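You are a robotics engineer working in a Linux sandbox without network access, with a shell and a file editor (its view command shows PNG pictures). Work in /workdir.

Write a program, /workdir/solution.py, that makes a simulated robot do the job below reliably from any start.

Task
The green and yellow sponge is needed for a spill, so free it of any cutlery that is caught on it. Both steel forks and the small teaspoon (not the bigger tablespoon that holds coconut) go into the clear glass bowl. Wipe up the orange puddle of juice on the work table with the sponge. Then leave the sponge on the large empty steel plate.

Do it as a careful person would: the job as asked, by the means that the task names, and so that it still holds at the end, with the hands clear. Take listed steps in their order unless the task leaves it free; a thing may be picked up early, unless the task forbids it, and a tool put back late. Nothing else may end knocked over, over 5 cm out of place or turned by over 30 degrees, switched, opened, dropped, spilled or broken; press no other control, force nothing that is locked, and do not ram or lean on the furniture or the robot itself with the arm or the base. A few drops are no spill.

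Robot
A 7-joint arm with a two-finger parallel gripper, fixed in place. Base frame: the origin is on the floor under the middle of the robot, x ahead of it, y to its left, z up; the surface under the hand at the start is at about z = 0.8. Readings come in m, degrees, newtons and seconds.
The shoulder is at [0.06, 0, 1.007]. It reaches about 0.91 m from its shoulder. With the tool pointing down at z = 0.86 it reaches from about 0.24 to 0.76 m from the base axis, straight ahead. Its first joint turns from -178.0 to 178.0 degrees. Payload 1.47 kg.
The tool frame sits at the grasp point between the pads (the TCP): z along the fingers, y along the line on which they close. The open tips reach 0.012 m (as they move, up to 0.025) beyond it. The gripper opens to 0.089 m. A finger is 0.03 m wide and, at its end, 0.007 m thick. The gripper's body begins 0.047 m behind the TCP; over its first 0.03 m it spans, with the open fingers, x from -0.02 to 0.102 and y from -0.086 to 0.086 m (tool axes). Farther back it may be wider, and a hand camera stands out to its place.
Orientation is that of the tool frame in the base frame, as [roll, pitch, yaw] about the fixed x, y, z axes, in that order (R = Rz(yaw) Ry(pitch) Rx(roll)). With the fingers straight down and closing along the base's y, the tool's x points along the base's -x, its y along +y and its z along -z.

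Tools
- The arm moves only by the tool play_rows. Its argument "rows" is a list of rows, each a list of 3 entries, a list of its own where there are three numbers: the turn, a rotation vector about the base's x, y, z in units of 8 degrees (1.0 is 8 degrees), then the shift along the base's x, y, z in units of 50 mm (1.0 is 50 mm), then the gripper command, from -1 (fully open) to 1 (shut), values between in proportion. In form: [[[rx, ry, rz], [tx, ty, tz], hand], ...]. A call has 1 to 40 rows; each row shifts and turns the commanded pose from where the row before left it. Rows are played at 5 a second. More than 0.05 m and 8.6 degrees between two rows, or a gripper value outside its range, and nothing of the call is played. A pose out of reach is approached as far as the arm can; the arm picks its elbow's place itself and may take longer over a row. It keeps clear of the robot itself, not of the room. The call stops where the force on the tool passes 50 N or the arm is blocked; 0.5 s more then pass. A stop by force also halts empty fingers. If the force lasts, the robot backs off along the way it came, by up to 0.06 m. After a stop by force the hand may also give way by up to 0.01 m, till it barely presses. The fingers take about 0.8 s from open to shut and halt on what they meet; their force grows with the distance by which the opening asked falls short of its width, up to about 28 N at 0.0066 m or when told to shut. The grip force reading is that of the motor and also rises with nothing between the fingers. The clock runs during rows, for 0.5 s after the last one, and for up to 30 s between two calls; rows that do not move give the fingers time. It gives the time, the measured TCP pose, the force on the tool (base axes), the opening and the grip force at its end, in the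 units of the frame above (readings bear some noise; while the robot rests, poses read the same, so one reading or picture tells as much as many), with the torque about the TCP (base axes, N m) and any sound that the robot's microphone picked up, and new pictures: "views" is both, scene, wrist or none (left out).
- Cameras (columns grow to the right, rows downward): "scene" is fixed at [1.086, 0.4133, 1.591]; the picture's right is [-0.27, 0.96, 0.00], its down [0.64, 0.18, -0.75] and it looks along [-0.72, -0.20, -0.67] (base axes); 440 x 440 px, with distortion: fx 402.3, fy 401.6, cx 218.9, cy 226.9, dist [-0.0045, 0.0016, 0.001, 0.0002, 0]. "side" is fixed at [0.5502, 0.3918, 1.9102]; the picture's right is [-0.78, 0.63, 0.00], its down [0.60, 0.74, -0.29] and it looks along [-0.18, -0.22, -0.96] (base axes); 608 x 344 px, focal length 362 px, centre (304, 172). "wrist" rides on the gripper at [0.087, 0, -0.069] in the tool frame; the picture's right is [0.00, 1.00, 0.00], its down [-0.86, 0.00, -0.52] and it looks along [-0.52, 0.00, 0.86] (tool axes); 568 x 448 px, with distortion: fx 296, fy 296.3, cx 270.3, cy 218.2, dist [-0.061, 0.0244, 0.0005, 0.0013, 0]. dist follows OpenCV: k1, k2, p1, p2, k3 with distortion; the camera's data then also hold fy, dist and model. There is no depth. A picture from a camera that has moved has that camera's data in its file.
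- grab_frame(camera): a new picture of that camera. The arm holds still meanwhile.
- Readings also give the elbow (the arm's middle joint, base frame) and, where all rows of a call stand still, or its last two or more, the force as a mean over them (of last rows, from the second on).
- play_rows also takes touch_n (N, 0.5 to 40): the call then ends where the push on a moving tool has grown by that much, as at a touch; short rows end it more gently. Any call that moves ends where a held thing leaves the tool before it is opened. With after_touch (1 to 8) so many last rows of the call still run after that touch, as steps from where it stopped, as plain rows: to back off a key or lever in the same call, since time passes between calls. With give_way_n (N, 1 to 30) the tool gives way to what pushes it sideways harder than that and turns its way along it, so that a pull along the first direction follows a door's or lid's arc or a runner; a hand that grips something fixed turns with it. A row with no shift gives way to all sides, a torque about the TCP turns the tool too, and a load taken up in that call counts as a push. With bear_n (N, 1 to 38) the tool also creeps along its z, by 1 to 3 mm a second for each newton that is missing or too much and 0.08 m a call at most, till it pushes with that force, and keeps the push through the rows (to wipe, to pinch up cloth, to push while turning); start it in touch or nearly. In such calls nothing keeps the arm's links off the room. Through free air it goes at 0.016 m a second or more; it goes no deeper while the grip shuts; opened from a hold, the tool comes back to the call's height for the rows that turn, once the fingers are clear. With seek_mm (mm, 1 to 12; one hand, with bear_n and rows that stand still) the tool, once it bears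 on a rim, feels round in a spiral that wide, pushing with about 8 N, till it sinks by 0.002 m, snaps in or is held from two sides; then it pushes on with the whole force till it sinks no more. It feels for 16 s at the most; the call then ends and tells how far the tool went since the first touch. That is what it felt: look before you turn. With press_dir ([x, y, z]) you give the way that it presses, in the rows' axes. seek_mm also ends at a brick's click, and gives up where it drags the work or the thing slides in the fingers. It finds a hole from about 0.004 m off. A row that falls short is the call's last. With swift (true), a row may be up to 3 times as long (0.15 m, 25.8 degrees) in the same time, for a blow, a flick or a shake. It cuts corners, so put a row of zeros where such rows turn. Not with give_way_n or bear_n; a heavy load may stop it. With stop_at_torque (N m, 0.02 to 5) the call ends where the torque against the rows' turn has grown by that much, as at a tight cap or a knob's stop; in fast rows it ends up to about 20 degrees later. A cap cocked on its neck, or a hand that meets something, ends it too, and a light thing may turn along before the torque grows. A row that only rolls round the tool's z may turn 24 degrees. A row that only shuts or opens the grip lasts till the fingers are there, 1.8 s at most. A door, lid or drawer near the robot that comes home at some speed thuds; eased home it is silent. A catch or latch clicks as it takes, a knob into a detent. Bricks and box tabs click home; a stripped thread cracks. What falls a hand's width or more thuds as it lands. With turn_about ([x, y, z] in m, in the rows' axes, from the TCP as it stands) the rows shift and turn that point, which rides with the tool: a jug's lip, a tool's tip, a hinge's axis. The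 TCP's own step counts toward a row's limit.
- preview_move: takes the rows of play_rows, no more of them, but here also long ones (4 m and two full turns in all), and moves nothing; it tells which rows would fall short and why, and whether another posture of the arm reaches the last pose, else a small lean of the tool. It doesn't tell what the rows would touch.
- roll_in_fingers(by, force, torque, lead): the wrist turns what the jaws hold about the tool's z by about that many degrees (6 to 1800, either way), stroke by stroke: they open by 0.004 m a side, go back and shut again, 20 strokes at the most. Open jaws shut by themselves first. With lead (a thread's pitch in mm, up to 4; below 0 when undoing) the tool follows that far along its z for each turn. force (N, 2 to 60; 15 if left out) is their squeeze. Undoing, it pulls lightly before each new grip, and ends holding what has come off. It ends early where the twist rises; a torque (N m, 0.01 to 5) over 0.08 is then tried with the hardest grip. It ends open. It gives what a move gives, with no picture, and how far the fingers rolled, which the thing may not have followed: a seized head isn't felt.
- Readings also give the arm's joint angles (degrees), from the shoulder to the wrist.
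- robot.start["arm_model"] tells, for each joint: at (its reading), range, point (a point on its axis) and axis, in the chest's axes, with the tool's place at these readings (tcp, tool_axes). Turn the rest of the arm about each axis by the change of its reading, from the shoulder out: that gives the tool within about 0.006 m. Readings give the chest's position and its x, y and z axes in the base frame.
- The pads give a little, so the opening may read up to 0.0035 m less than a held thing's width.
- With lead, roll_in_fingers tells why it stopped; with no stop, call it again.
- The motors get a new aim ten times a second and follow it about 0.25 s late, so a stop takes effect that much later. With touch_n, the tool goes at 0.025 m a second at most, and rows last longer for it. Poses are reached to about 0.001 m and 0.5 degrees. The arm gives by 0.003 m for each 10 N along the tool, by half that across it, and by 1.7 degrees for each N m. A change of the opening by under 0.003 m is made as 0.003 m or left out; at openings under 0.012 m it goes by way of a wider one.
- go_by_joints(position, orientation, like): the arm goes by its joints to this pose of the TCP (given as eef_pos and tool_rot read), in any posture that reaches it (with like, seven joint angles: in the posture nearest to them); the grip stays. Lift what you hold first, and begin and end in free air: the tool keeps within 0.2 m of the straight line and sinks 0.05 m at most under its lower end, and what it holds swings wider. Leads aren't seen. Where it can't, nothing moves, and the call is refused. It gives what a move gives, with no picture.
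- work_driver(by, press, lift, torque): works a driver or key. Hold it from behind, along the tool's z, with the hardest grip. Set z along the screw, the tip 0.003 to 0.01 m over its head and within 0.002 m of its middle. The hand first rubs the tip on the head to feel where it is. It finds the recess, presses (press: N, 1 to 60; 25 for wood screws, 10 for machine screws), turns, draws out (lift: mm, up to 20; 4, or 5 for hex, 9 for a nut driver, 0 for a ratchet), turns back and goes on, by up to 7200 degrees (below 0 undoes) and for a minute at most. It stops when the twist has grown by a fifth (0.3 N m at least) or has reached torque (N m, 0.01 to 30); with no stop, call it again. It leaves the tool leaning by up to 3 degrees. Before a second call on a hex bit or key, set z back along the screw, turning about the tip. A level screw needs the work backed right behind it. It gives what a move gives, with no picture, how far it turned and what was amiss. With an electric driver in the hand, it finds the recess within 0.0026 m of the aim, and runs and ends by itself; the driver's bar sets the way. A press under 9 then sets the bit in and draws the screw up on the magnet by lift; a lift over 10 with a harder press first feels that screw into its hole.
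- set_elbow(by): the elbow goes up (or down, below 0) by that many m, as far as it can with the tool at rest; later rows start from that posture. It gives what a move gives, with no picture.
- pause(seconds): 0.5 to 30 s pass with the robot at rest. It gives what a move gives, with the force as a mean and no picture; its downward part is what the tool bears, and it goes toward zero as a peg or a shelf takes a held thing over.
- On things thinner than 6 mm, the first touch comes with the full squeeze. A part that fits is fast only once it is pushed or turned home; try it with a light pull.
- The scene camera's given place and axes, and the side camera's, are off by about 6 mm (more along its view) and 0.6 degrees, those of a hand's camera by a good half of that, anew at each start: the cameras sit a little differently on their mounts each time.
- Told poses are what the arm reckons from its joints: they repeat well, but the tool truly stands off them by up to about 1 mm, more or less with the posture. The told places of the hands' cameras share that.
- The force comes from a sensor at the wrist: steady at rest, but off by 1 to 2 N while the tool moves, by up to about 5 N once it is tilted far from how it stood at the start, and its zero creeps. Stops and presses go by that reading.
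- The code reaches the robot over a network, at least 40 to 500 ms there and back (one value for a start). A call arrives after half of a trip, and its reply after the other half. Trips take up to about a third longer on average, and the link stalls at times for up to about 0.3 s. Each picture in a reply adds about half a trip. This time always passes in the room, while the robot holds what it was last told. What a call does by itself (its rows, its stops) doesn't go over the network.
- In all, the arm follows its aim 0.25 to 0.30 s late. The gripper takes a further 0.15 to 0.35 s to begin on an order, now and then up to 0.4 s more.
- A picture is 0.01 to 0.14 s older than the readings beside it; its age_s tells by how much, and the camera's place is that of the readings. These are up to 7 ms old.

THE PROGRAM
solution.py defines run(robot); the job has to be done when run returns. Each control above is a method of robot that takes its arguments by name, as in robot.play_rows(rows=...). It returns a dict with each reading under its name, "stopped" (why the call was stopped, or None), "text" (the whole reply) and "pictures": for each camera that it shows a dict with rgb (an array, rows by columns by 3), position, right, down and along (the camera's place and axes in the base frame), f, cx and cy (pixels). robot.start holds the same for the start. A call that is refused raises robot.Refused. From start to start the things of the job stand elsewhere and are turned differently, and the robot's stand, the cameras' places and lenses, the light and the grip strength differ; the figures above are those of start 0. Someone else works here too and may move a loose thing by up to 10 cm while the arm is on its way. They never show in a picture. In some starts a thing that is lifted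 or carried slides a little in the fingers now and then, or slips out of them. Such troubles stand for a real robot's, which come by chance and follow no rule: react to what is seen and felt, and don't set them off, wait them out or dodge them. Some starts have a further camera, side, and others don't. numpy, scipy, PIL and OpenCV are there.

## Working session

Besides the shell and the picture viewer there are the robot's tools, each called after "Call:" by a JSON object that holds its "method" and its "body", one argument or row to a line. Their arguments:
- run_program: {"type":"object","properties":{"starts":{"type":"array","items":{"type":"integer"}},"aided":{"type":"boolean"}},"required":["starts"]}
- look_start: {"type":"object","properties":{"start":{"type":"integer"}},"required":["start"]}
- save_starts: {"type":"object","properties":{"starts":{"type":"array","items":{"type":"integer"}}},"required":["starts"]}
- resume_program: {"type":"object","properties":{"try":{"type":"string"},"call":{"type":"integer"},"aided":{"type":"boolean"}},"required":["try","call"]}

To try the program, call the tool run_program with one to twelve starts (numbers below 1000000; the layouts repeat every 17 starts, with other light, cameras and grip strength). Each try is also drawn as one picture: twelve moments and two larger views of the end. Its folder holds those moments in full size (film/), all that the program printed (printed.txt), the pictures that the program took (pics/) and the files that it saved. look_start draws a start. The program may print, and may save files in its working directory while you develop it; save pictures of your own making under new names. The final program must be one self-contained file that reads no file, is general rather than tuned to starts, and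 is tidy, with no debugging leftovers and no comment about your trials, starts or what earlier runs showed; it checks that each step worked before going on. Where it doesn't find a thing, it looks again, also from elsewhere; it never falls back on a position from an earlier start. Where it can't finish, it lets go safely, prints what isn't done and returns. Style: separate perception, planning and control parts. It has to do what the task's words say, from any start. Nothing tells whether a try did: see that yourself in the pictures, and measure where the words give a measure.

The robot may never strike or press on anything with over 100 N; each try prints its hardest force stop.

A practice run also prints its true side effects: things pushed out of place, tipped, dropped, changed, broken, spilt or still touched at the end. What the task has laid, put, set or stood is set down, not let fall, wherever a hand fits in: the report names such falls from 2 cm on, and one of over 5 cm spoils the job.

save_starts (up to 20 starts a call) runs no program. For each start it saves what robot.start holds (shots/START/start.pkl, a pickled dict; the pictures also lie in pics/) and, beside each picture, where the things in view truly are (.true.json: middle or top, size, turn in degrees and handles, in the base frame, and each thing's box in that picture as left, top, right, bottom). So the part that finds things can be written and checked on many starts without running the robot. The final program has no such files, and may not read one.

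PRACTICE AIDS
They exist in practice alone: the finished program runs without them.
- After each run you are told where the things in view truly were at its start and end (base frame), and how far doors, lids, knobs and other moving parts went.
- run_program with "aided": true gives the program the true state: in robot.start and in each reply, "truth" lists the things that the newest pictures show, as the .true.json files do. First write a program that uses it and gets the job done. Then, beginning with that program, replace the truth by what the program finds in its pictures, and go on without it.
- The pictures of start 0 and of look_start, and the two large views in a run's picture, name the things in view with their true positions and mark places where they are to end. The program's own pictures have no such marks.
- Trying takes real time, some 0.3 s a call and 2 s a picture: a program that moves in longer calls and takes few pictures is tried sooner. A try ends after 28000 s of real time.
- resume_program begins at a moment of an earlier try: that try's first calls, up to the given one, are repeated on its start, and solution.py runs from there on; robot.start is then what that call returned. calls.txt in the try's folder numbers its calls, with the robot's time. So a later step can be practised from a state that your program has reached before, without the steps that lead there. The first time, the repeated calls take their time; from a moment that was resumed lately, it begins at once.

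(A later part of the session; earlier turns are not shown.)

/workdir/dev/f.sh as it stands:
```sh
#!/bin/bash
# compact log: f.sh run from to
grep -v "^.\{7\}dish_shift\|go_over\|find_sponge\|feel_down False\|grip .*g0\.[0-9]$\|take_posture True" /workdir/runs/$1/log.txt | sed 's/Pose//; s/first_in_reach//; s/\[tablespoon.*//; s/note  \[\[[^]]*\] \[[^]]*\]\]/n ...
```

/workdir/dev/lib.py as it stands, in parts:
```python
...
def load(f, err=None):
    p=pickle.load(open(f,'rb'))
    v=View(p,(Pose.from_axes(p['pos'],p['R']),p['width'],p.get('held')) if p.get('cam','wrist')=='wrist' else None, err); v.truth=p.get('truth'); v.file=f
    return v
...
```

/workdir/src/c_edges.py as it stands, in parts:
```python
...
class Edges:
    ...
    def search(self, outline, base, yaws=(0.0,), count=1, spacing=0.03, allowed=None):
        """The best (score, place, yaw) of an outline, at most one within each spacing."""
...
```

Call:
{"method": "run_program", "body": {
  "starts": [1701,1702,1705,1706]
}}

```text
start 1701: the program ran to its end; ended at 340 s after 152 calls; force stops 0; side effects: none; picture: runs/023_start1701/film.png
truly, at the start (base frame, m): fork middle [0.364, 0.333, 0.838], turned -45.0 degrees; glass mixing bowl middle [0.663, 0.007, 0.844], turned 34.0 degrees; teaspoon middle [0.34, 0.303, 0.838], turned -45.0 degrees; fork middle [0.592, 0.535, 0.811], turned -119.0 degrees; sponge middle [0.347, 0.318, 0.816]; draining plate middle [0.338, 0.564, 0.809], turned -126.0 degrees; lid latch middle [0.614, 0.451, 0.904], slid to 0.0 (shut 0.0, open 0.009)
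truly, at the end (base frame, m): fork middle [0.702, 0.009, 0.859], turned -178.0 degrees; glass mixing bowl middle [0.663, 0.007, 0.844], turned 34.0 degrees; teaspoon middle [0.636, 0.007, 0.838], turned -38.0 degrees; fork middle [0.649, -0.026, 0.862], turned 88.0 degrees; sponge middle [0.339, 0.562, 0.82]; draining plate middle [0.338, 0.564, 0.809], turned -126.0 degrees; lid latch middle [0.614, 0.451, 0.904], slid to 0.0 (shut 0.0, open 0.009); grinder jar lid middle [0.53, 0.672, 0.823], turned -45.0 degrees; kitchen scale tare button middle [0.114, 0.758, 0.819], slid to -0.0 (shut 0.0, open 0.002); grinder jar middle [0.665, 0.399, 0.856], turned -45.0 degrees; mixer grinder middle [0.472, 0.855, 0.876], turned -45.0 degrees; jar spindle middle [0.681, 0.383, 0.831], turned to -0.0 degrees (shut 0.0, open 360.0)
truly, parts that move: lid latch slides from 0 (shut) to 9 (open) mm: 0 at the start, 0 to 0 on the way, 0 at the end; jar spindle turns from 0 (shut) to 360 (open) degrees: -0 at the start, -0 to -0 on the way, -0 at the end; pulse button slides from 0 (shut) to 4 (open) mm: -0 at the start, -0 to -0 on the way, -0 at the end; speed dial turns from 0 (shut) to 135 (open) degrees: 0 at the start, 0 to 0 on the way, 0 at the end; kitchen scale tare button slides from 0 (shut) to 2 (open) mm: -0 at the start, -0 to -0 on the way, -0 at the end

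start 1702: the program ran to its end; ended at 686 s after 269 calls; force stops 0; side effects: teaspoon on the floor; picture: runs/023_start1702/film.png
truly, at the start (base frame, m): fork middle [0.329, 0.297, 0.838], turned -45.0 degrees; glass mixing bowl middle [0.565, -0.033, 0.844], turned -179.0 degrees; teaspoon middle [0.305, 0.268, 0.838], turned -45.0 degrees; fork middle [0.245, 0.345, 0.811], turned 47.0 degrees; sponge middle [0.311, 0.283, 0.816]; draining plate middle [0.288, 0.583, 0.809], turned -46.0 degrees; pulse button middle [0.395, 0.722, 0.874], slid to -0.0 (shut 0.0, open 0.004); speed dial middle [0.354, 0.757, 0.868], turned to 0.0 degrees (shut 0.0, open 135.0); lid latch middle [0.578, 0.416, 0.904], slid to 0.0 (shut 0.0, open 0.009); kitchen scale tare button middle [0.079, 0.723, 0.819], slid to -0.0 (shut 0.0, open 0.002); grinder jar lid middle [0.495, 0.636, 0.823], turned -45.0 degrees
truly, at the end (base frame, m): fork middle [0.604, -0.039, 0.859], turned 176.0 degrees; glass mixing bowl middle [0.565, -0.033, 0.844], turned -179.0 degrees; teaspoon middle [0.345, 0.036, 0.008], turned -158.0 degrees; fork middle [0.519, -0.041, 0.862], turned 35.0 degrees; sponge middle [0.29, 0.582, 0.82]; draining plate middle [0.289, 0.583, 0.809], turned -46.0 degrees; pulse button middle [0.395, 0.722, 0.874], slid to -0.0 (shut 0.0, open 0.004); speed dial middle [0.354, 0.757, 0.868], turned to 0.0 degrees (shut 0.0, open 135.0); grinder jar lid middle [0.495, 0.636, 0.823], turned -45.0 degrees; lid latch middle [0.578, 0.416, 0.904], slid to 0.0 (shut 0.0, open 0.009); kitchen scale tare button middle [0.079, 0.723, 0.819], slid to -0.0 (shut 0.0, open 0.002); drive coupler middle [0.438, 0.82, 0.954], turned to -0.0 degrees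 (shut 0.0, open 360.0); mixer grinder middle [0.437, 0.819, 0.876], turned -45.0 degrees; kitchen scale middle [0.095, 0.824, 0.809], turned -42.0 degrees; grinder jar middle [0.63, 0.364, 0.856], turned -45.0 degrees
truly, parts that move: pulse button slides from 0 (shut) to 4 (open) mm: -0 at the start, -0 to -0 on the way, -0 at the end; speed dial turns from 0 (shut) to 135 (open) degrees: 0 at the start, 0 to 0 on the way, 0 at the end; lid latch slides from 0 (shut) to 9 (open) mm: 0 at the start, 0 to 0 on the way, 0 at the end; kitchen scale tare button slides from 0 (shut) to 2 (open) mm: -0 at the start, -0 to -0 on the way, -0 at the end; drive coupler turns from 0 (shut) to 360 (open) degrees: -0 at the start, -0 to -0 on the way, -0 at the end; jar spindle turns from 0 (shut) to 360 (open) degrees: -0 at the start, -0 to -0 on the way, -0 at the end
setback t=176 pic19: what the hand held has slipped out
Not done: put the forks and the teaspoon into the bowl (it was not found anywhere on the table).

start 1705: the program ran to its end; ended at 359 s after 158 calls; force stops 0; side effects: none; picture: runs/023_start1705/film.png
truly, at the start (base frame, m): fork middle [0.4, 0.297, 0.838], turned -45.0 degrees; glass mixing bowl middle [0.673, 0.034, 0.844], turned -36.0 degrees; teaspoon middle [0.375, 0.268, 0.838], turned -45.0 degrees; fork middle [0.476, 0.343, 0.811], turned 158.0 degrees; sponge middle [0.382, 0.283, 0.816]; draining plate middle [0.3, 0.639, 0.809], turned -51.0 degrees
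truly, at the end (base frame, m): fork middle [0.712, 0.04, 0.858], turned -175.0 degrees; glass mixing bowl middle [0.673, 0.034, 0.844], turned -36.0 degrees; teaspoon middle [0.652, 0.042, 0.836], turned -49.0 degrees; fork middle [0.661, 0.064, 0.866], turned -92.0 degrees; sponge middle [0.297, 0.638, 0.82]; draining plate middle [0.3, 0.639, 0.809], turned -51.0 degrees; kitchen scale tare button middle [0.149, 0.723, 0.819], slid to -0.0 (shut 0.0, open 0.002); pulse button middle [0.466, 0.722, 0.874], slid to -0.0 (shut 0.0, open 0.004); speed dial middle [0.424, 0.757, 0.868], turned to 0.0 degrees (shut 0.0, open 135.0); kitchen scale middle [0.166, 0.824, 0.809], turned -42.0 degrees; drive coupler middle [0.509, 0.82, 0.954], turned to -0.0 degrees (shut 0.0, open 360.0); grinder jar lid middle [0.565, 0.637, 0.823], turned -45.0 degrees; mixer grinder middle [0.508, 0.819, 0.876], turned -45.0 degrees; lid latch middle [0.649, 0.416, 0.904], slid to 0.0 (shut 0.0, open 0.009)
truly, parts that move: lid latch slides from 0 (shut) to 9 (open) mm: 0 at the start, 0 to 0 on the way, 0 at the end; jar spindle turns from 0 (shut) to 360 (open) degrees: -0 at the start, -0 to -0 on the way, -0 at the end; speed dial turns from 0 (shut) to 135 (open) degrees: 0 at the start, 0 to 0 on the way, 0 at the end; drive coupler turns from 0 (shut) to 360 (open) degrees: -0 at the start, -0 to -0 on the way, -0 at the end; kitchen scale tare button slides from 0 (shut) to 2 (open) mm: -0 at the start, -0 to -0 on the way, -0 at the end; pulse button slides from 0 (shut) to 4 (open) mm: -0 at the start, -0 to -0 on the way, -0 at the end

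start 1706: the program ran to its end; ended at 358 s after 153 calls; force stops 0; side effects: none; picture: runs/023_start1706/film.png
truly, at the start (base frame, m): fork middle [0.364, 0.333, 0.838], turned -45.0 degrees; glass mixing bowl middle [0.651, 0.071, 0.844], turned -145.0 degrees; teaspoon middle [0.34, 0.303, 0.838], turned -45.0 degrees; fork middle [0.635, 0.289, 0.811], turned -47.0 degrees; sponge middle [0.347, 0.318, 0.816]; draining plate middle [0.404, 0.511, 0.809], turned -138.0 degrees
truly, at the end (base frame, m): fork middle [0.689, 0.075, 0.858], turned -174.0 degrees; glass mixing bowl middle [0.651, 0.071, 0.844], turned -145.0 degrees; teaspoon middle [0.631, 0.084, 0.835], turned -63.0 degrees; fork middle [0.657, 0.046, 0.866], turned 89.0 degrees; sponge middle [0.404, 0.51, 0.82]; draining plate middle [0.404, 0.511, 0.809], turned -138.0 degrees; lid latch middle [0.614, 0.451, 0.904], slid to 0.0 (shut 0.0, open 0.009); grinder jar lid middle [0.53, 0.672, 0.823], turned -45.0 degrees; grinder jar middle [0.665, 0.399, 0.856], turned -45.0 degrees; jar spindle middle [0.681, 0.383, 0.831], turned to -0.0 degrees (shut 0.0, open 360.0); speed dial middle [0.389, 0.792, 0.868], turned to 0.0 degrees (shut 0.0, open 135.0); drive coupler middle [0.473, 0.856, 0.954], turned to -0.0 degrees (shut 0.0, open 360.0)
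truly, parts that move: lid latch slides from 0 (shut) to 9 (open) mm: 0 at the start, 0 to 0 on the way, 0 at the end; jar spindle turns from 0 (shut) to 360 (open) degrees: -0 at the start, -0 to -0 on the way, -0 at the end; speed dial turns from 0 (shut) to 135 (open) degrees: 0 at the start, 0 to 0 on the way, 0 at the end; drive coupler turns from 0 (shut) to 360 (open) degrees: -0 at the start, -0 to -0 on the way, -0 at the end; pulse button slides from 0 (shut) to 4 (open) mm: -0 at the start, -0 to -0 on the way, -0 at the end; kitchen scale tare button slides from 0 (shut) to 2 (open) mm: -0 at the start, -0 to -0 on the way, -0 at the end
```

```bash
cd /workdir; for r in runs/023_*; do echo $r; grep "held\|grip .*g[1-9]\|SETBACK" $r/log.txt | sed 's/Pose//g; s/, /,/g; s/\([^0-9]\)0\./\1./g' | cut -c1-330; done; dev/f.sh 023_start1702 150 260
```

```text
runs/023_start1701
  87.1 grip  ([.362,.335,.857] h136 p0 r0) F[-.1,.1,.0] w.0084 g27.6
 149.9 grip  ([.341,.302,.858] h137 p-0 r-0) F[.0,.0,.0] w.0067 g27.3
 213.1 grip  ([.59,.532,.828] h61 p12 r-0) F[-.1,-.1,.2] w.0081 g28.2
 291.2 grip  ([.346,.32,.836] h136 p-0 r-0) F[-.3,-.7,3.9] w.0473 g7.0
runs/023_start1702
  82.3 grip  ([.326,.302,.858] h136 p-0 r0) F[.0,.0,.1] w.0084 g24.9
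 167.3 grip  ([.307,.268,.858] h138 p-0 r0) F[.0,.2,-.1] w.0068 g24.2
 176.2 SETBACK what the hand held has slipped out ([.398,.138,1.02] h-6 p5 r-0) F[.1,.3,-.2] w.0000 g19.2
 176.2    held w .0068->.0000 g19.2 ([.307,.269,1.02] h138 p-0 r0) -> ([.398,.138,1.02] h-6 p5 r-0) stopped in row 23: the held thing left the tool; the commanded pose is now the measured one []
 217.8 grip  ([.244,.346,.827] h226 p0 r0) F[.1,.1,-.1] w.0080 g24.7
 633.5 grip  ([.312,.285,.837] h134 p-0 r0) F[-.1,-.3,4.3] w.0479 g7.2
runs/023_start1705
  86.2 grip  ([.395,.301,.857] h136 p-0 r-0) F[-.2,.3,.2] w.0084 g28.3
 167.2 grip  ([.375,.268,.857] h136 p0 r-0) F[-.1,.1,.1] w.0068 g27.2
 243.4 grip  ([.48,.341,.826] h-22 p0 r0) F[.1,-.2,.4] w.0080 g28.0
 306.0 grip  ([.385,.28,.836] h-44 p-0 r0) F[-.1,-.5,4.2] w.0468 g6.9
runs/023_start1706
  92.5 grip  ([.364,.336,.858] h136 p-0 r0) F[-.2,.0,.3] w.0084 g22.5
 157.9 grip  ([.344,.302,.858] h137 p0 r0) F[-.1,.0,.2] w.0068 g22.0
 239.4 grip  ([.638,.283,.832] h132 p22 r-9) F[-1.4,-.2,.9] w.0072 g23.0
 300.9 grip  ([.348,.319,.836] h136 p0 r0) F[-.7,-.3,3.8] w.0481 g7.1
 302.4    held w .0481->.0471 g6.6 ([.348,.319,.836] h136 p0 r0) -> ([.348,.319,.874] h136 p0 r0) None []
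 330.7    held w .0481->.0471 g6.3 ([.241,.438,.835] h-20 p-0 r0) -> ([.242,.437,.873] h-20 p0 r-0) None []
 153.3    pic 18 follow 
 153.3 follow teaspoon(.85 [.308,.268,.828] -44 o0) 
 158.6    pic 19 follow 
 158.6 follow teaspoon(.66 [.31,.266,.828] -42 o0) 
 164.7 feel_down True ([.308,.269,.857] h138 p-0 r0) F[-.1,.1,1.2] w.0171 g.1 goal z .820
 167.3 grip  ([.307,.268,.858] h138 p-0 r0) F[.0,.2,-.1] w.0068 g24.2
 170.6  ([.55,-.019,.866] h-144 p9 r0) 
 176.2 SETBACK what the hand held has slipped out ([.398,.138,1.02] h-6 p5 r-0) F[.1,.3,-.2] w.0000 g19.2
 176.2    held w .0068->.0000 g19.2 ([.307,.269,1.02] h138 p-0 r0) -> Pose([.398,.138,1.02] h-6 p5 r-0) stopped in row 23: the held thing left the tool; the commanded pos
 180.2    pic 20 lookaround 
 187.0    pic 21 lookaround 
 187.0 note [fork(.51 [.247,.345,.8] 46 o0)] 
 193.7    pic 22 pickup 
 193.7  Pinch(along=-.003,turn=180,pitch=0,roll=0) 
 203.3    pic 23 follow 
 203.3 follow fork(.63 [.246,.349,.8] 46 o0) 
 208.7    pic 24 follow 
 208.7 follow fork(.57 [.245,.348,.8] 46 o0) 
 215.5 feel_down True ([.244,.346,.825] h226 p0 r0) F[-.1,-.3,.4] w.0167 g.0 goal z .820
 217.8 grip  ([.244,.346,.827] h226 p0 r0) F[.1,.1,-.1] w.0080 g24.7
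 221.6    unreachable ([.545,-.029,.875] h-164 p33 r0)
 221.6  ([.531,-.033,.877] h-144 p33 r0) 
 235.5 REFUSED it found no way there; nothing moved {'position': [.5307846767026422,-.03255184293337771,1.02],'orientation': [179.99999999999997,-32.999999999999986,-143.
 235.5 take_posture False [-130.5,-39.1,113.5,78.8,9.4,105.2,126.7]
 242.7    pic 25 dishshift 
 250.8 feel_down True ([.527,-.031,.884] h-144 p33 r-0) F[-.4,.4,-.5] w.0080 g24.9 goal z .862
 250.8    pic 26 dishshift 
```

View /workdir/runs/023_start1702/film.png

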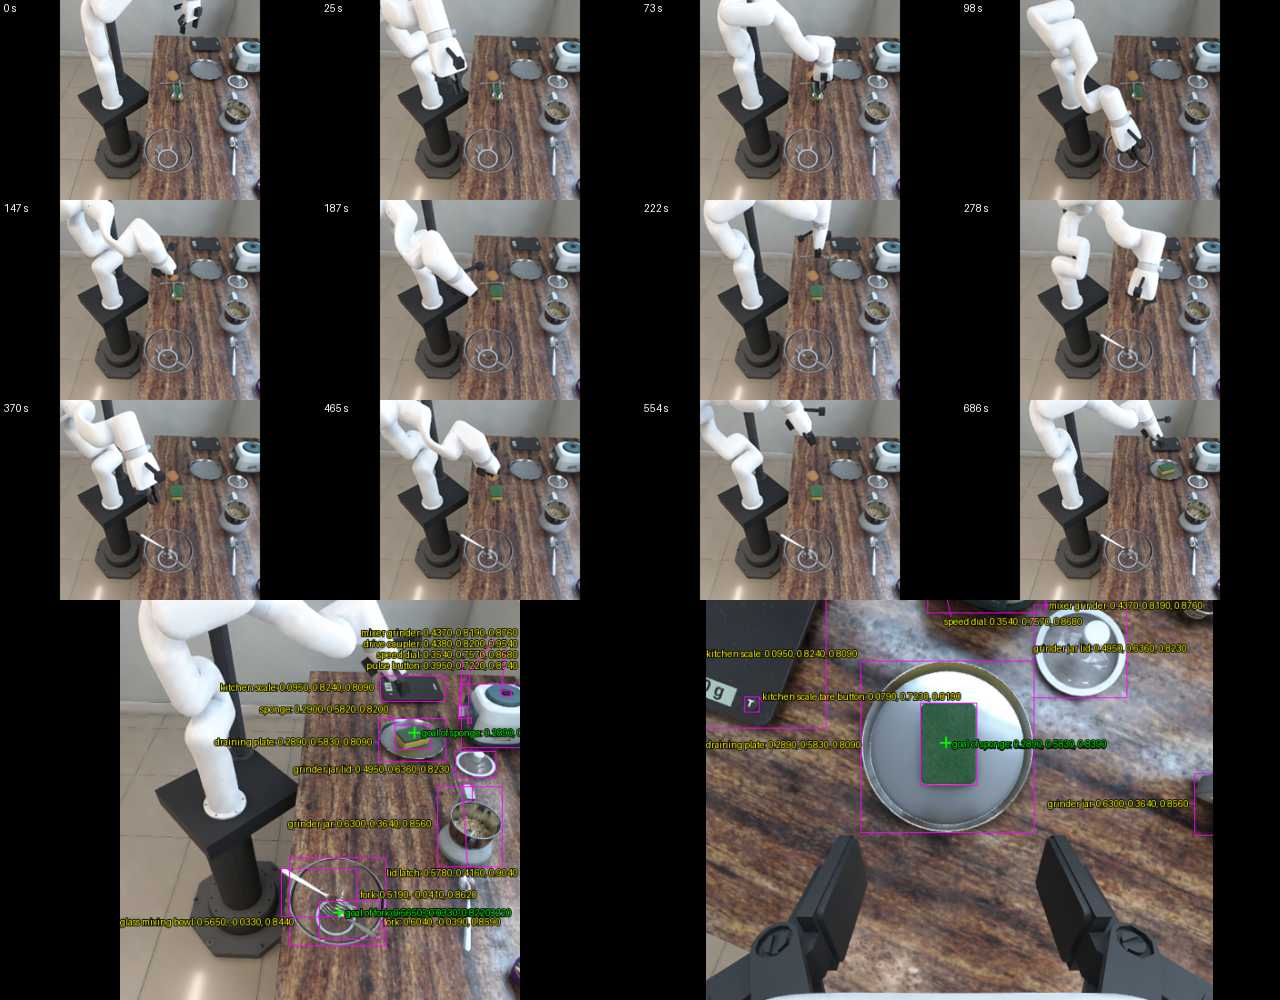

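```bash
cd /workdir; python3 - <<'E'
import pickle,glob,re,numpy as np
f=sorted(glob.glob('shots/*/start.pkl'))[0]; s=pickle.load(open(f,'rb'))
m=s['arm_model']; print([j['range'] for j in m['joints']] if 'joints' in m else str(m)[:600])
for run in sorted(glob.glob('runs/01[57]_*')):
    L=open(run+'/log.txt').read().split('\n')
    for i,l in enumerate(L):
        if 'DEV SLIP' in l:
            p=np.array(eval(re.search(r'\[.*?\]',l).group())); n=int(re.search(r'pic (\d+)',next(x for x in L[i:] if ' pic ' in x)).group(1))
            T=[t for k in (n,n+1) for f in glob.glob(run+'/p%03d_*.pkl'%k) for t in pickle.load(open(f,'rb'))['truth'] if t['name'] in (('sponge',) if 'sponge' in l else ('fork','teaspoon'))]
            d=sorted({(round(float(np.linalg.norm(np.array(t['centre'])[:2]-p[:2])),2),t['name'][:4],t['centre'][2]) for t in T})
            print(run[5:],l.split()[3],'z',p[2],d[:2])
E
```

```text
{'at': [62.49, 2.97, 0.32, 87.38, 0.0, 89.64, -117.17], 'range': [[-175.0, 175.0], [-116.0, 118.0], [-175.0, 175.0], [-3.0, 181.0], [-175.0, 175.0], [-95.0, 178.0], [-175.0, 175.0]], 'point': [[0.06, 0.0, 0.0], [0.06, 0.0, 0.0], [0.067, 0.0135, 0.2926], [0.091, 0.0601, 0.2899], [0.2478, 0.3652, 0.3653], [0.2478, 0.3652, 0.3653], [0.2825, 0.4328, 0.2683]], 'axis': [[0.0, 0.0, 1.0], [-0.8869, 0.4619, 0.0], [0.024, 0.046, 0.9987], [-0.8894, 0.4571, 0.0003], [0.457, 0.8894, -0.0062], [-0.8894, 0.4571, 0.0004], [-0.0002, 0.0003, -1.0]], 'slides': [False, False, False, False, False, False, False], '
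015_start0 2 z 0.878 [(0.01, 'teas', 0.837), (0.21, 'fork', 0.811)]
015_start1 2 z 1.021 [(0.23, 'fork', 0.859), (0.33, 'teas', 0.007)]
015_start1 sponge z 1.02 [(0.01, 'spon', 0.816)]
015_start2 2 z 0.878 [(0.0, 'teas', 0.837), (0.1, 'fork', 0.811)]
015_start3 1 z 1.02 [(0.09, 'fork', 0.811), (0.13, 'fork', 0.811)]
015_start3 sponge z 1.02 [(0.01, 'spon', 0.816)]
015_start4 1 z 1.02 [(0.03, 'fork', 0.811), (0.03, 'fork', 0.813)]
015_start4 sponge z 0.897 [(0.01, 'spon', 0.816)]
015_start5 1 z 1.02 [(0.03, 'fork', 0.813), (0.06, 'teas', 0.838)]
017_start10 2 z 0.868 [(0.0, 'teas', 0.838), (0.15, 'fork', 0.811)]
017_start10 sponge z 1.02 [(0.0, 'spon', 0.816)]
017_start11 2 z 1.02 [(0.12, 'teas', 0.807), (0.27, 'fork', 0.858)]
017_start11 sponge z 1.019 [(0.01, 'spon', 0.816)]
017_start6 1 z 0.922 [(0.03, 'fork', 0.811), (0.04, 'teas', 0.838)]
017_start6 sponge z 1.02 [(0.01, 'spon', 0.816)]
017_start7 1 z 1.02 [(0.04, 'fork', 0.809), (0.09, 'teas', 0.838)]
017_start7 sponge z 1.02 [(0.01, 'spon', 0.816)]
017_start8 2 z 0.972 [(0.01, 'teas', 0.837), (0.3, 'fork', 0.859)]
017_start9 2 z 1.02 [(0.03, 'fork', 0.811), (0.1, 'teas', 0.807)]
017_start9 sponge z 1.019 [(0.03, 'spon', 0.821)]
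```

```bash
cd /workdir && wc -l src/*.py && cat src/a1_head.py src/a2_models.py src/e_terrain.py
```

```text
  124 src/a1_head.py
  144 src/a2_models.py
  192 src/b_view.py
  193 src/c_edges.py
   96 src/d_colour.py
  190 src/e_terrain.py
  222 src/f_plan.py
  142 src/g_control.py
  402 src/h_job.py
 1705 total
"""Clear the cutlery into the glass bowl, wipe up the juice, put the sponge on the steel plate.

Parts: models of the hand and the things, perception (pictures to places), planning (places to
hand poses), control (hand poses to robot calls) and the job that ties them together.
Lengths are in metres, angles in degrees, places in the base frame.
"""
import contextlib
import itertools
from dataclasses import dataclass, replace

import cv2
import numpy as np
from scipy import ndimage, optimize
from scipy.spatial.transform import Rotation

# ======================================================================================
# Models: geometry and the hand
# ======================================================================================

UP = np.array([0.0, 0.0, 1.0])
SHOULDER = np.array([0.06, 0.0, 1.007])
TABLE_Z = 0.8
FULLY_OPEN = 0.089
TOOL_DOWN = np.diag([1.0, -1.0, -1.0])
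CAMERA_ON_TOOL = np.array([0.087, 0.0, -0.069])
CAMERA_DOWN_PITCH = 31.0


def unit(angle):
    """Level unit vector with this bearing."""
    return np.array([np.cos(np.radians(angle)), np.sin(np.radians(angle)), 0.0])


def level_axes(yaw):
    """Rows: along the bearing, to the left of it, up."""
    return np.array([unit(yaw), unit(yaw + 90), UP])


def wrap(angle, period=360.0):
    return (angle + period / 2) % period - period / 2


def bearing(vector):
    return float(np.degrees(np.arctan2(vector[1], vector[0])))


def apart(a, b):
    """Level distance between points."""
    return np.linalg.norm(np.asarray(a)[..., :2] - np.asarray(b)[..., :2], axis=-1)


def at_height(point, z):
    return np.array([point[0], point[1], z])


def azimuth(point):
    return bearing(np.asarray(point)[:2] - SHOULDER[:2])


def from_shoulder(angle, radius, z):
    return at_height(SHOULDER + radius * unit(angle), z)


def lattice(*values):
    return np.array(list(itertools.product(*values)))


@dataclass(frozen=True, eq=False)
class Pose:
    """The hand: fingers down, camera side toward heading and raised by pitch, leaned by roll."""
    place: np.ndarray
    heading: float
    pitch: float = 0.0
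    roll: float = 0.0

    @classmethod
    def from_axes(cls, place, axes):
        heading, roll, dip = Rotation.from_matrix(axes @ TOOL_DOWN).as_euler("ZXY", degrees=True)
        return cls(np.array(place, float), heading, -dip, roll)

    @property
    def axes(self):
        turn = Rotation.from_euler("ZXY", [self.heading, self.roll, -self.pitch], degrees=True)
        return turn.as_matrix() @ TOOL_DOWN

    def shifted(self, by):
        return replace(self, place=self.place + by)

    def backed(self, distance):
        return self.shifted(-distance * self.axes[:, 2])

    def at_height(self, z):
        return replace(self, place=at_height(self.place, z))

    def bringing(self, tool_point, target):
        """The same attitude, placed so that this point of the tool is at the target."""
        return replace(self, place=target - self.axes @ tool_point)

    def to_base(self, points):
        return self.place + points @ self.axes.T

    def to_tool(self, points):
        return (points - self.place) @ self.axes


def tip_reach(width):
    """How far the finger tips stand beyond the TCP at this opening."""
    return float(np.interp(width, [0.025, 0.04, 0.06, FULLY_OPEN], [0.0252, 0.0243, 0.0213, 0.0125]))


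def finger_tiers(width, side):
    """Cross sections of one finger with its links from the tip back, in the tool frame."""
    tiers = [(0.0, 0.008), (0.016, 0.008), (0.018, 0.013), (0.039, 0.013),
             (0.05, 0.022), (0.06, 0.031), (0.068, 0.048)]
    return [lattice(np.linspace(-0.015, 0.015, 5), side * (width / 2 + np.array([0, thick / 2, thick])),
                    [tip_reach(width) - back]) for back, thick in tiers]


def hand_points(width):
    """Points all over the fingers, the gripper's body and the camera, in the tool frame."""
    body = lattice(np.linspace(-0.03, 0.03, 7), np.linspace(-0.052, 0.052, 11), [-0.042, -0.07, -0.1])
    camera = lattice(np.linspace(0.04, 0.102, 7), [-0.014, 0.0, 0.014], [-0.047, -0.08])
    return np.vstack([*finger_tiers(width, -1), *finger_tiers(width, 1), body, camera])


# ======================================================================================
# Models: the things
# ======================================================================================

@dataclass(frozen=True, eq=False)
class Outline:
    """Edge marks of a thing; each row: along, across, height, bearing of the edge's normal, weight."""
    marks: np.ndarray
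    doubt: float = 0.0      # how much better than usual it must fit to be believed

    @property
    def points(self):
        return self.marks[self.marks[:, 4] > 0, :3]

    def sloped(self, angle):
        """With the head lowered by this angle."""
        marks, pivot = self.marks.copy(), 0.008 * UP
        marks[:, :3] = Rotation.from_euler("y", angle, degrees=True).apply(marks[:, :3] - pivot) + pivot
        return replace(self, marks=marks)


def cutlery_outline(profile, tines, roll):
    """Outline of a piece at rest, rolled about its length; profile rows: along, half width, height in mm."""
    turn = Rotation.from_euler("x", roll, degrees=True)
    cos, sin, _ = unit(roll)
    rims = [turn.apply(profile * (1, side, 1) - (0, 0, 6)) + (0, 1.7 * side * np.sign(cos) * abs(sin), 0)
            for side in (-1, 1)]
    marks = [(*(rims[0][0] + rims[1][0]) / 2, 0.0, 2.0)]
    for rim in rims:
        run = np.concatenate([[0], np.cumsum(np.linalg.norm(np.diff(rim[:, :2], axis=0), axis=1))])
        for distance in np.arange(8, run[-1] - 2, 8):
            before, mark, after = np.transpose([np.interp(distance + np.array([-2, 0, 2]), run, x) for x in rim.T])
            marks.append((*mark, 90 + bearing(after - before), 1.0))
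        marks += [(rim[0, 0] - beyond, *rim[1, 1:], 90.0, -1.0) for beyond in (9, 16)]
    if abs(cos) > 0.9:
        marks += [(*turn.apply((along, across, height - 6)), 90.0, 0.6)
                  for along, height in tines for across in (-8.9, -4.7, -2.1, 2.1, 4.7, 8.9)]
    marks, body = np.array(marks), np.vstack(rims)
    lowest, tilt = max(((body[:, 2] + tilt * body[:, 0]).min(), tilt) for tilt in np.linspace(-0.2, 0.2, 81))
    marks[:, 2] += tilt * marks[:, 0] - lowest + 1.5
    return Outline(marks / (1000, 1000, 1000, 1, 1), doubt=0.13 if roll else 0.0)


def ring_outline(*rings):
    """Outline from circles given as (radius, height)."""
    return Outline(np.array([(*(radius * unit(angle)[:2]), height, angle, 1.0)
                             for radius, height in rings for angle in range(0, 360, 10)]))


class Kind:
    """A kind of cutlery: its outlines, how well they must fit, and how it comes to rest in the bowl."""

    def __init__(self, name, profile, least_fit, tines=(), rolls=(180,), rest_height=0.0, rest_slope=0.0):
        self.name, self.least_fit = name, least_fit
        self.rest_height, self.rest_slope = rest_height, rest_slope
        self.length = np.ptp(profile[:, 0]) / 1000
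        self.face_up, *self.tumbled = (cutlery_outline(profile, tines, roll) for roll in (0, *rolls))


@dataclass(frozen=True, eq=False)
class Piece:
    """A piece of cutlery as seen: place is under its middle, yaw points to its head."""
    kind: Kind
    outline: Outline
    place: np.ndarray
    yaw: float
    score: float

    @property
    def points(self):
        return self.place + self.outline.points @ level_axes(self.yaw)

    @property
    def is_on_sponge(self):
        return self.place[2] > TABLE_Z + 0.015

    def spot(self, along):
        """The middle of its cross section this far toward the head."""
        near = np.abs(self.outline.points[:, 0] - along) < 0.009
        return self.place + np.array([along, *self.outline.points[near, 1:].mean(0)]) @ level_axes(self.yaw)

    @property
    def evidence(self):
        """The fit, with a long outline counting for more than a short one."""
        return (self.score - self.outline.doubt) * np.sqrt(self.kind.length)

    def coincides(self, other):
        along, across, _ = level_axes(self.yaw) @ (other.place - self.place)
        return abs(wrap(self.yaw - other.yaw, 180)) < 15 and abs(across) < 0.012 + 0.1 * abs(along) < 0.026


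@dataclass(frozen=True, eq=False)
class Sponge:
    """The sponge as seen: place is the middle of its top, bare the share of the top that shows."""
    place: np.ndarray
    yaw: float
    bare: float

    @property
    def points(self):
        half = SPONGE_SIZE[:2] / 2
        box = lattice(np.linspace(-1, 1, 7) * half[0], np.linspace(-1, 1, 5) * half[1], [0.0, -SPONGE_SIZE[2]])
        return self.place + box @ level_axes(self.yaw)

    def covers(self, points, margin=0.0):
        offsets = np.abs((points - self.place) @ level_axes(self.yaw).T)
        return (offsets[..., :2] < SPONGE_SIZE[:2] / 2 + margin).all(-1)


SPOON_PROFILE = np.array([(-70, 0, 2), (-67, 4.2, 2), (-50, 4.2, 2), (-25, 3.3, 6), (0, 2.4, 10), (25, 2, 11),
                          (31, 9, 10), (39, 13.5, 9), (48, 14.5, 9), (57, 12.5, 9), (65, 7.5, 9), (70, 0, 9)])
FORK_PROFILE = np.array([(-97.5, 0, 2), (-95, 5.4, 2), (-75, 5.4, 2), (-45, 4.9, 5), (-25, 3.8, 8), (-5, 2.9, 10),
                         (10, 2.6, 11), (16, 3.2, 11), (28, 7.7, 9), (36, 11, 7), (46, 12.3, 3.5), (58, 12, 1),
                         (70, 12, 3), (85, 11.5, 10), (97.5, 11, 20)])
FORK = Kind("fork", FORK_PROFILE, 0.27, tines=[(56, 1), (70, 3), (85, 10)], rolls=(180, 97, -97, 50, -50),
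            rest_height=0.052, rest_slope=33.0)
TEASPOON = Kind("teaspoon", SPOON_PROFILE, 0.5, rest_height=0.026, rest_slope=25.0)
TABLESPOON = Kind("tablespoon", SPOON_PROFILE * 1.36, 0.33)


@dataclass(frozen=True, eq=False)
class Dish:
    """A round dish: its outline, and its upper face as rows of (radius, height)."""
    name: str
    outline: Outline
    face: np.ndarray

    @property
    def radius(self):
        return self.face[-1, 0]

    def points(self, place):
        square = lattice(*[np.linspace(-self.radius, self.radius, 21)] * 2, [0.0])
        return place + square[np.linalg.norm(square, axis=1) <= self.radius]


BOWL = Dish("bowl", ring_outline((0.096, 0.085), (0.0935, 0.089), (0.0435, 0.003), (0.037, 0.003)),
            np.array([(0.04, 0.004), (0.052, 0.012), (0.063, 0.022), (0.075, 0.041), (0.084, 0.061),
                      (0.093, 0.089), (0.099, 0.089)]))
PLATE = Dish("plate", ring_outline((0.104, 0.019)), np.array([(0.09, 0.003), (0.1, 0.019), (0.105, 0.019)]))
SPONGE_SIZE = np.array([0.09, 0.06, 0.032])
SPONGE_TOP = TABLE_Z + SPONGE_SIZE[2]


# ======================================================================================
# Perception: what stands in the hand's way
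# ======================================================================================

def table_evidence(views, grid):
    """For each view, the cells where it shows the bare table, and those where something hides it."""
    shots = [view.from_above(grid, TABLE_Z) for view in views]
    slopes = [np.gradient(grain(rgb, 0.9, 5.0))[::-1] for rgb, _ in shots]
    valid = [morph(valid, cv2.MORPH_ERODE, 4) for _, valid in shots]
    best = np.full((len(views), *grid.shape), -np.inf, np.float32)
    for i, j in itertools.combinations(range(len(views)), 2):
        shared, baseline = valid[i] & valid[j], grid.axes @ (views[j].place - views[i].place)[:2]
        if shared.any() and np.linalg.norm(baseline) > 0.06:
            du, dv = (baseline / np.linalg.norm(baseline)).tolist()
            a, b = (np.tanh((slopes[k][0] * du + slopes[k][1] * dv) / 2) for k in (i, j))
            likeness = blur(a * b, 3.5) / np.sqrt(blur(a * a, 3.5) * blur(b * b, 3.5) + 1e-4)
            best[[i, j]] = np.maximum(best[[i, j]], np.where(shared, likeness, -np.inf))
    bare = np.array([morph(layer > 0.55, cv2.MORPH_OPEN, 3) for layer in best])
    table = np.zeros(grid.shape, np.uint8)
    if bare.any():
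        cv2.fillConvexPoly(table, cv2.convexHull(cv2.findNonZero(bare.any(0).astype(np.uint8))), 1)
    return bare, ~bare & np.isfinite(best) & (table > 0)


class Terrain:
    """The heights of all that stands around a place."""

    def __init__(self, centre):
        self.centre = centre
        self.grid = Grid(centre, (0.48, 0.48), 0.003)
        self.points = self.grid.points(TABLE_Z)
        self.heights = np.full(self.grid.shape, TABLE_Z, np.float32)
        self.widened = {}

    def carve(self, views):
        """Take as solid what hides the table in two views and is seen through in none."""
        table = Grid(self.centre, (0.8, 0.8), 0.002)
        bare, hidden = (layers.astype(np.float32) for layers in table_evidence(views, table))
        for z in TABLE_Z + np.arange(0.01, 0.19, 0.01):
            votes = np.zeros(self.grid.shape, np.float32)
            for view, view_bare, view_hidden in zip(views, bare, hidden):
                stretch = (view.place[2] - TABLE_Z) / (view.place[2] - z)
                cells = table.to_cells(view.place + (self.points - view.place) * stretch)
                votes += sample(view_hidden - 100 * view_bare, cells)
            self.heights[morph(votes > 1.5, cv2.MORPH_OPEN, 1)] = z

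    def near(self, points, margin):
        """The cells within the margin of any of these points."""
        cells = np.zeros(self.grid.shape, np.uint8)
        for cell in np.rint(self.grid.to_cells(points)).astype(int).tolist():
            cv2.circle(cells, cell, round(margin / self.grid.cell), 1, -1)
        return cells > 0

    def clear(self, points):
        """Forget what was carved around things whose shape is known."""
        self.heights[self.near(points, 0.024)] = TABLE_Z

    def put_dish(self, dish, place):
        radius = apart(self.points, place)
        self.heights[radius < dish.radius] = TABLE_Z + np.interp(radius[radius < dish.radius], *dish.face.T)

    def put_sponge(self, sponge):
        self.heights[sponge.covers(self.points)] = SPONGE_TOP

    def put_piece(self, points):
        """Add a piece of cutlery by the points of its outline."""
        for point in points:
            spot = self.near([point], 0.005)
            self.heights[spot] = np.maximum(self.heights[spot], point[2] + 0.004)

    def intrusion(self, points, margin=0.0):
        """How deep the deepest of these points (last but one axis) lies in things widened by the margin."""
        if margin not in self.widened:
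            operation = cv2.MORPH_DILATE if margin > 0 else cv2.MORPH_ERODE
            self.widened[margin] = morph(self.heights, operation, abs(margin) / self.grid.cell)
        return (sample(self.widened[margin], self.grid.to_cells(points), TABLE_Z) - points[..., 2]).max(-1)


# ======================================================================================
# Perception: what is known of the table
# ======================================================================================

class Scene:
    """The last known places of the things of the job."""
    CLOSE_RANGE = 0.18

    def __init__(self):
        self.dishes = {BOWL: None, PLATE: None}
        self.sponge = None
        self.puddle = None
        self.loose = []
        self.stowed = []
        self.tablespoon = []
        self.first_seen = []
        self.refuted = []
        self.survey_views = []
        self.surveyed_points = np.empty((0, 3))

    def missing(self, besides=()):
        """The kinds of cutlery that are not in the bowl, nor among these pieces."""
        kinds = [FORK, FORK, TEASPOON]
        for piece in (*self.stowed, *besides):
            kinds.remove(piece.kind)
        return kinds

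    def next_piece(self):
        """What lies on the sponge comes first; then what has been moved, as it may lie on top of another."""
        def urgency(piece):
            moved = not any(piece.coincides(other) for other in self.first_seen)
            return piece.is_on_sponge, moved, piece.kind.length, piece.score

        return max(self.loose, key=urgency)

    def note_dish(self, dish, place):
        """What lies in the bowl goes where the bowl goes."""
        if dish is BOWL and self.stowed:
            self.stowed = [replace(piece, place=piece.place + place - self.dishes[BOWL]) for piece in self.stowed]
        self.dishes[dish] = place

    def note_survey(self, views, grid):
        self.loose, self.tablespoon = [], []
        self.note(views, grid, np.ones(grid.shape, bool), close=False)
        self.survey_views, self.surveyed_points = views, self.known_points()
        self.first_seen = self.first_seen or list(self.loose)

    def note_close_look(self, views, place):
        self.loose = [piece for piece in self.loose if apart(piece.place, place) > self.CLOSE_RANGE - 0.02]
        grid = Grid(place, (0.58, 0.58), 0.0015)
        align(views, grid)
        self.note(views, grid, apart(grid.points(TABLE_Z), place) < self.CLOSE_RANGE, close=True)

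    def note(self, views, grid, allowed, close):
        """Take in all that these views show of the allowed cells."""
        edges, table = Edges(views, grid), grid.points(TABLE_Z)
        for dish in self.dishes:
            place = find_dish(edges, dish, allowed)
            if place is not None:
                self.note_dish(dish, place)
        sponge = find_sponge(views, grid)
        if any(grid.value_at(allowed, seen.place) for seen in (sponge, self.sponge) if seen is not None):
            self.sponge = sponge
        if self.puddle is None:
            wet = find_puddle(views, grid)
            self.puddle = None if wet is None else table[wet]
        if self.missing(besides=self.loose):
            reachable = (apart(table, SHOULDER) > 0.15) & (apart(table, SHOULDER) < 0.87)
            self.note_cutlery(edges, allowed & reachable, sponge, close)

    def is_plausible(self, piece):
        """No piece lies under the bowl's foot, nor where it has twice been looked for in vain."""
        bowl = self.dishes[BOWL]
        misses = sum(other.kind is piece.kind and apart(other.place, piece.place) < 0.012 for other in self.refuted)
        return misses < 2 and (bowl is None or apart(piece.points, bowl).min() > BOWL.face[0, 0])

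    def note_cutlery(self, edges, allowed, sponge, close):
        """Look for the pieces whose place is not known; after the first survey they may have tumbled."""
        wanted, bowl = self.missing(besides=self.loose), self.dishes[BOWL]
        if bowl is not None:
            allowed = allowed & (apart(edges.grid.points(TABLE_Z), bowl) > 0.07)
        shapes = any_way_up if self.survey_views else face_up
        candidates = [piece for piece in cutlery_candidates(edges, wanted, shapes, allowed, sponge)
                      if self.is_plausible(piece) and (not close or is_distinct(piece, edges.views))]
        known = [replace(piece, score=np.inf) for piece in self.tablespoon]
        found = assign(known + candidates, [*wanted, TABLESPOON], taken=self.loose + self.stowed)
        self.tablespoon = [piece for piece in found if piece.kind is TABLESPOON]
        self.loose += [piece for piece in found if piece.kind is not TABLESPOON]

    def known_points(self):
        """Points all over the things whose shape is known."""
        things = [dish.points(place) for dish, place in self.dishes.items() if place is not None]
        things += [thing.points for thing in (self.sponge, *self.loose, *self.stowed) if thing is not None]
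        return np.vstack([np.empty((0, 3)), *things])

    def terrain(self, centre, views, leaving_out=None):
        """What stands around a place: the known things but one, and whatever else the views show."""
        terrain = Terrain(centre)
        if views:
            terrain.carve(views)
            terrain.clear(np.vstack([self.surveyed_points, self.known_points()]))
        for dish, place in self.dishes.items():
            if place is not None:
                terrain.put_dish(dish, place)
        if self.sponge is not None and self.sponge is not leaving_out:
            terrain.put_sponge(self.sponge)
        for piece in self.loose + self.stowed:
            if piece is not leaving_out:
                terrain.put_piece(piece.points)
        return terrain
```

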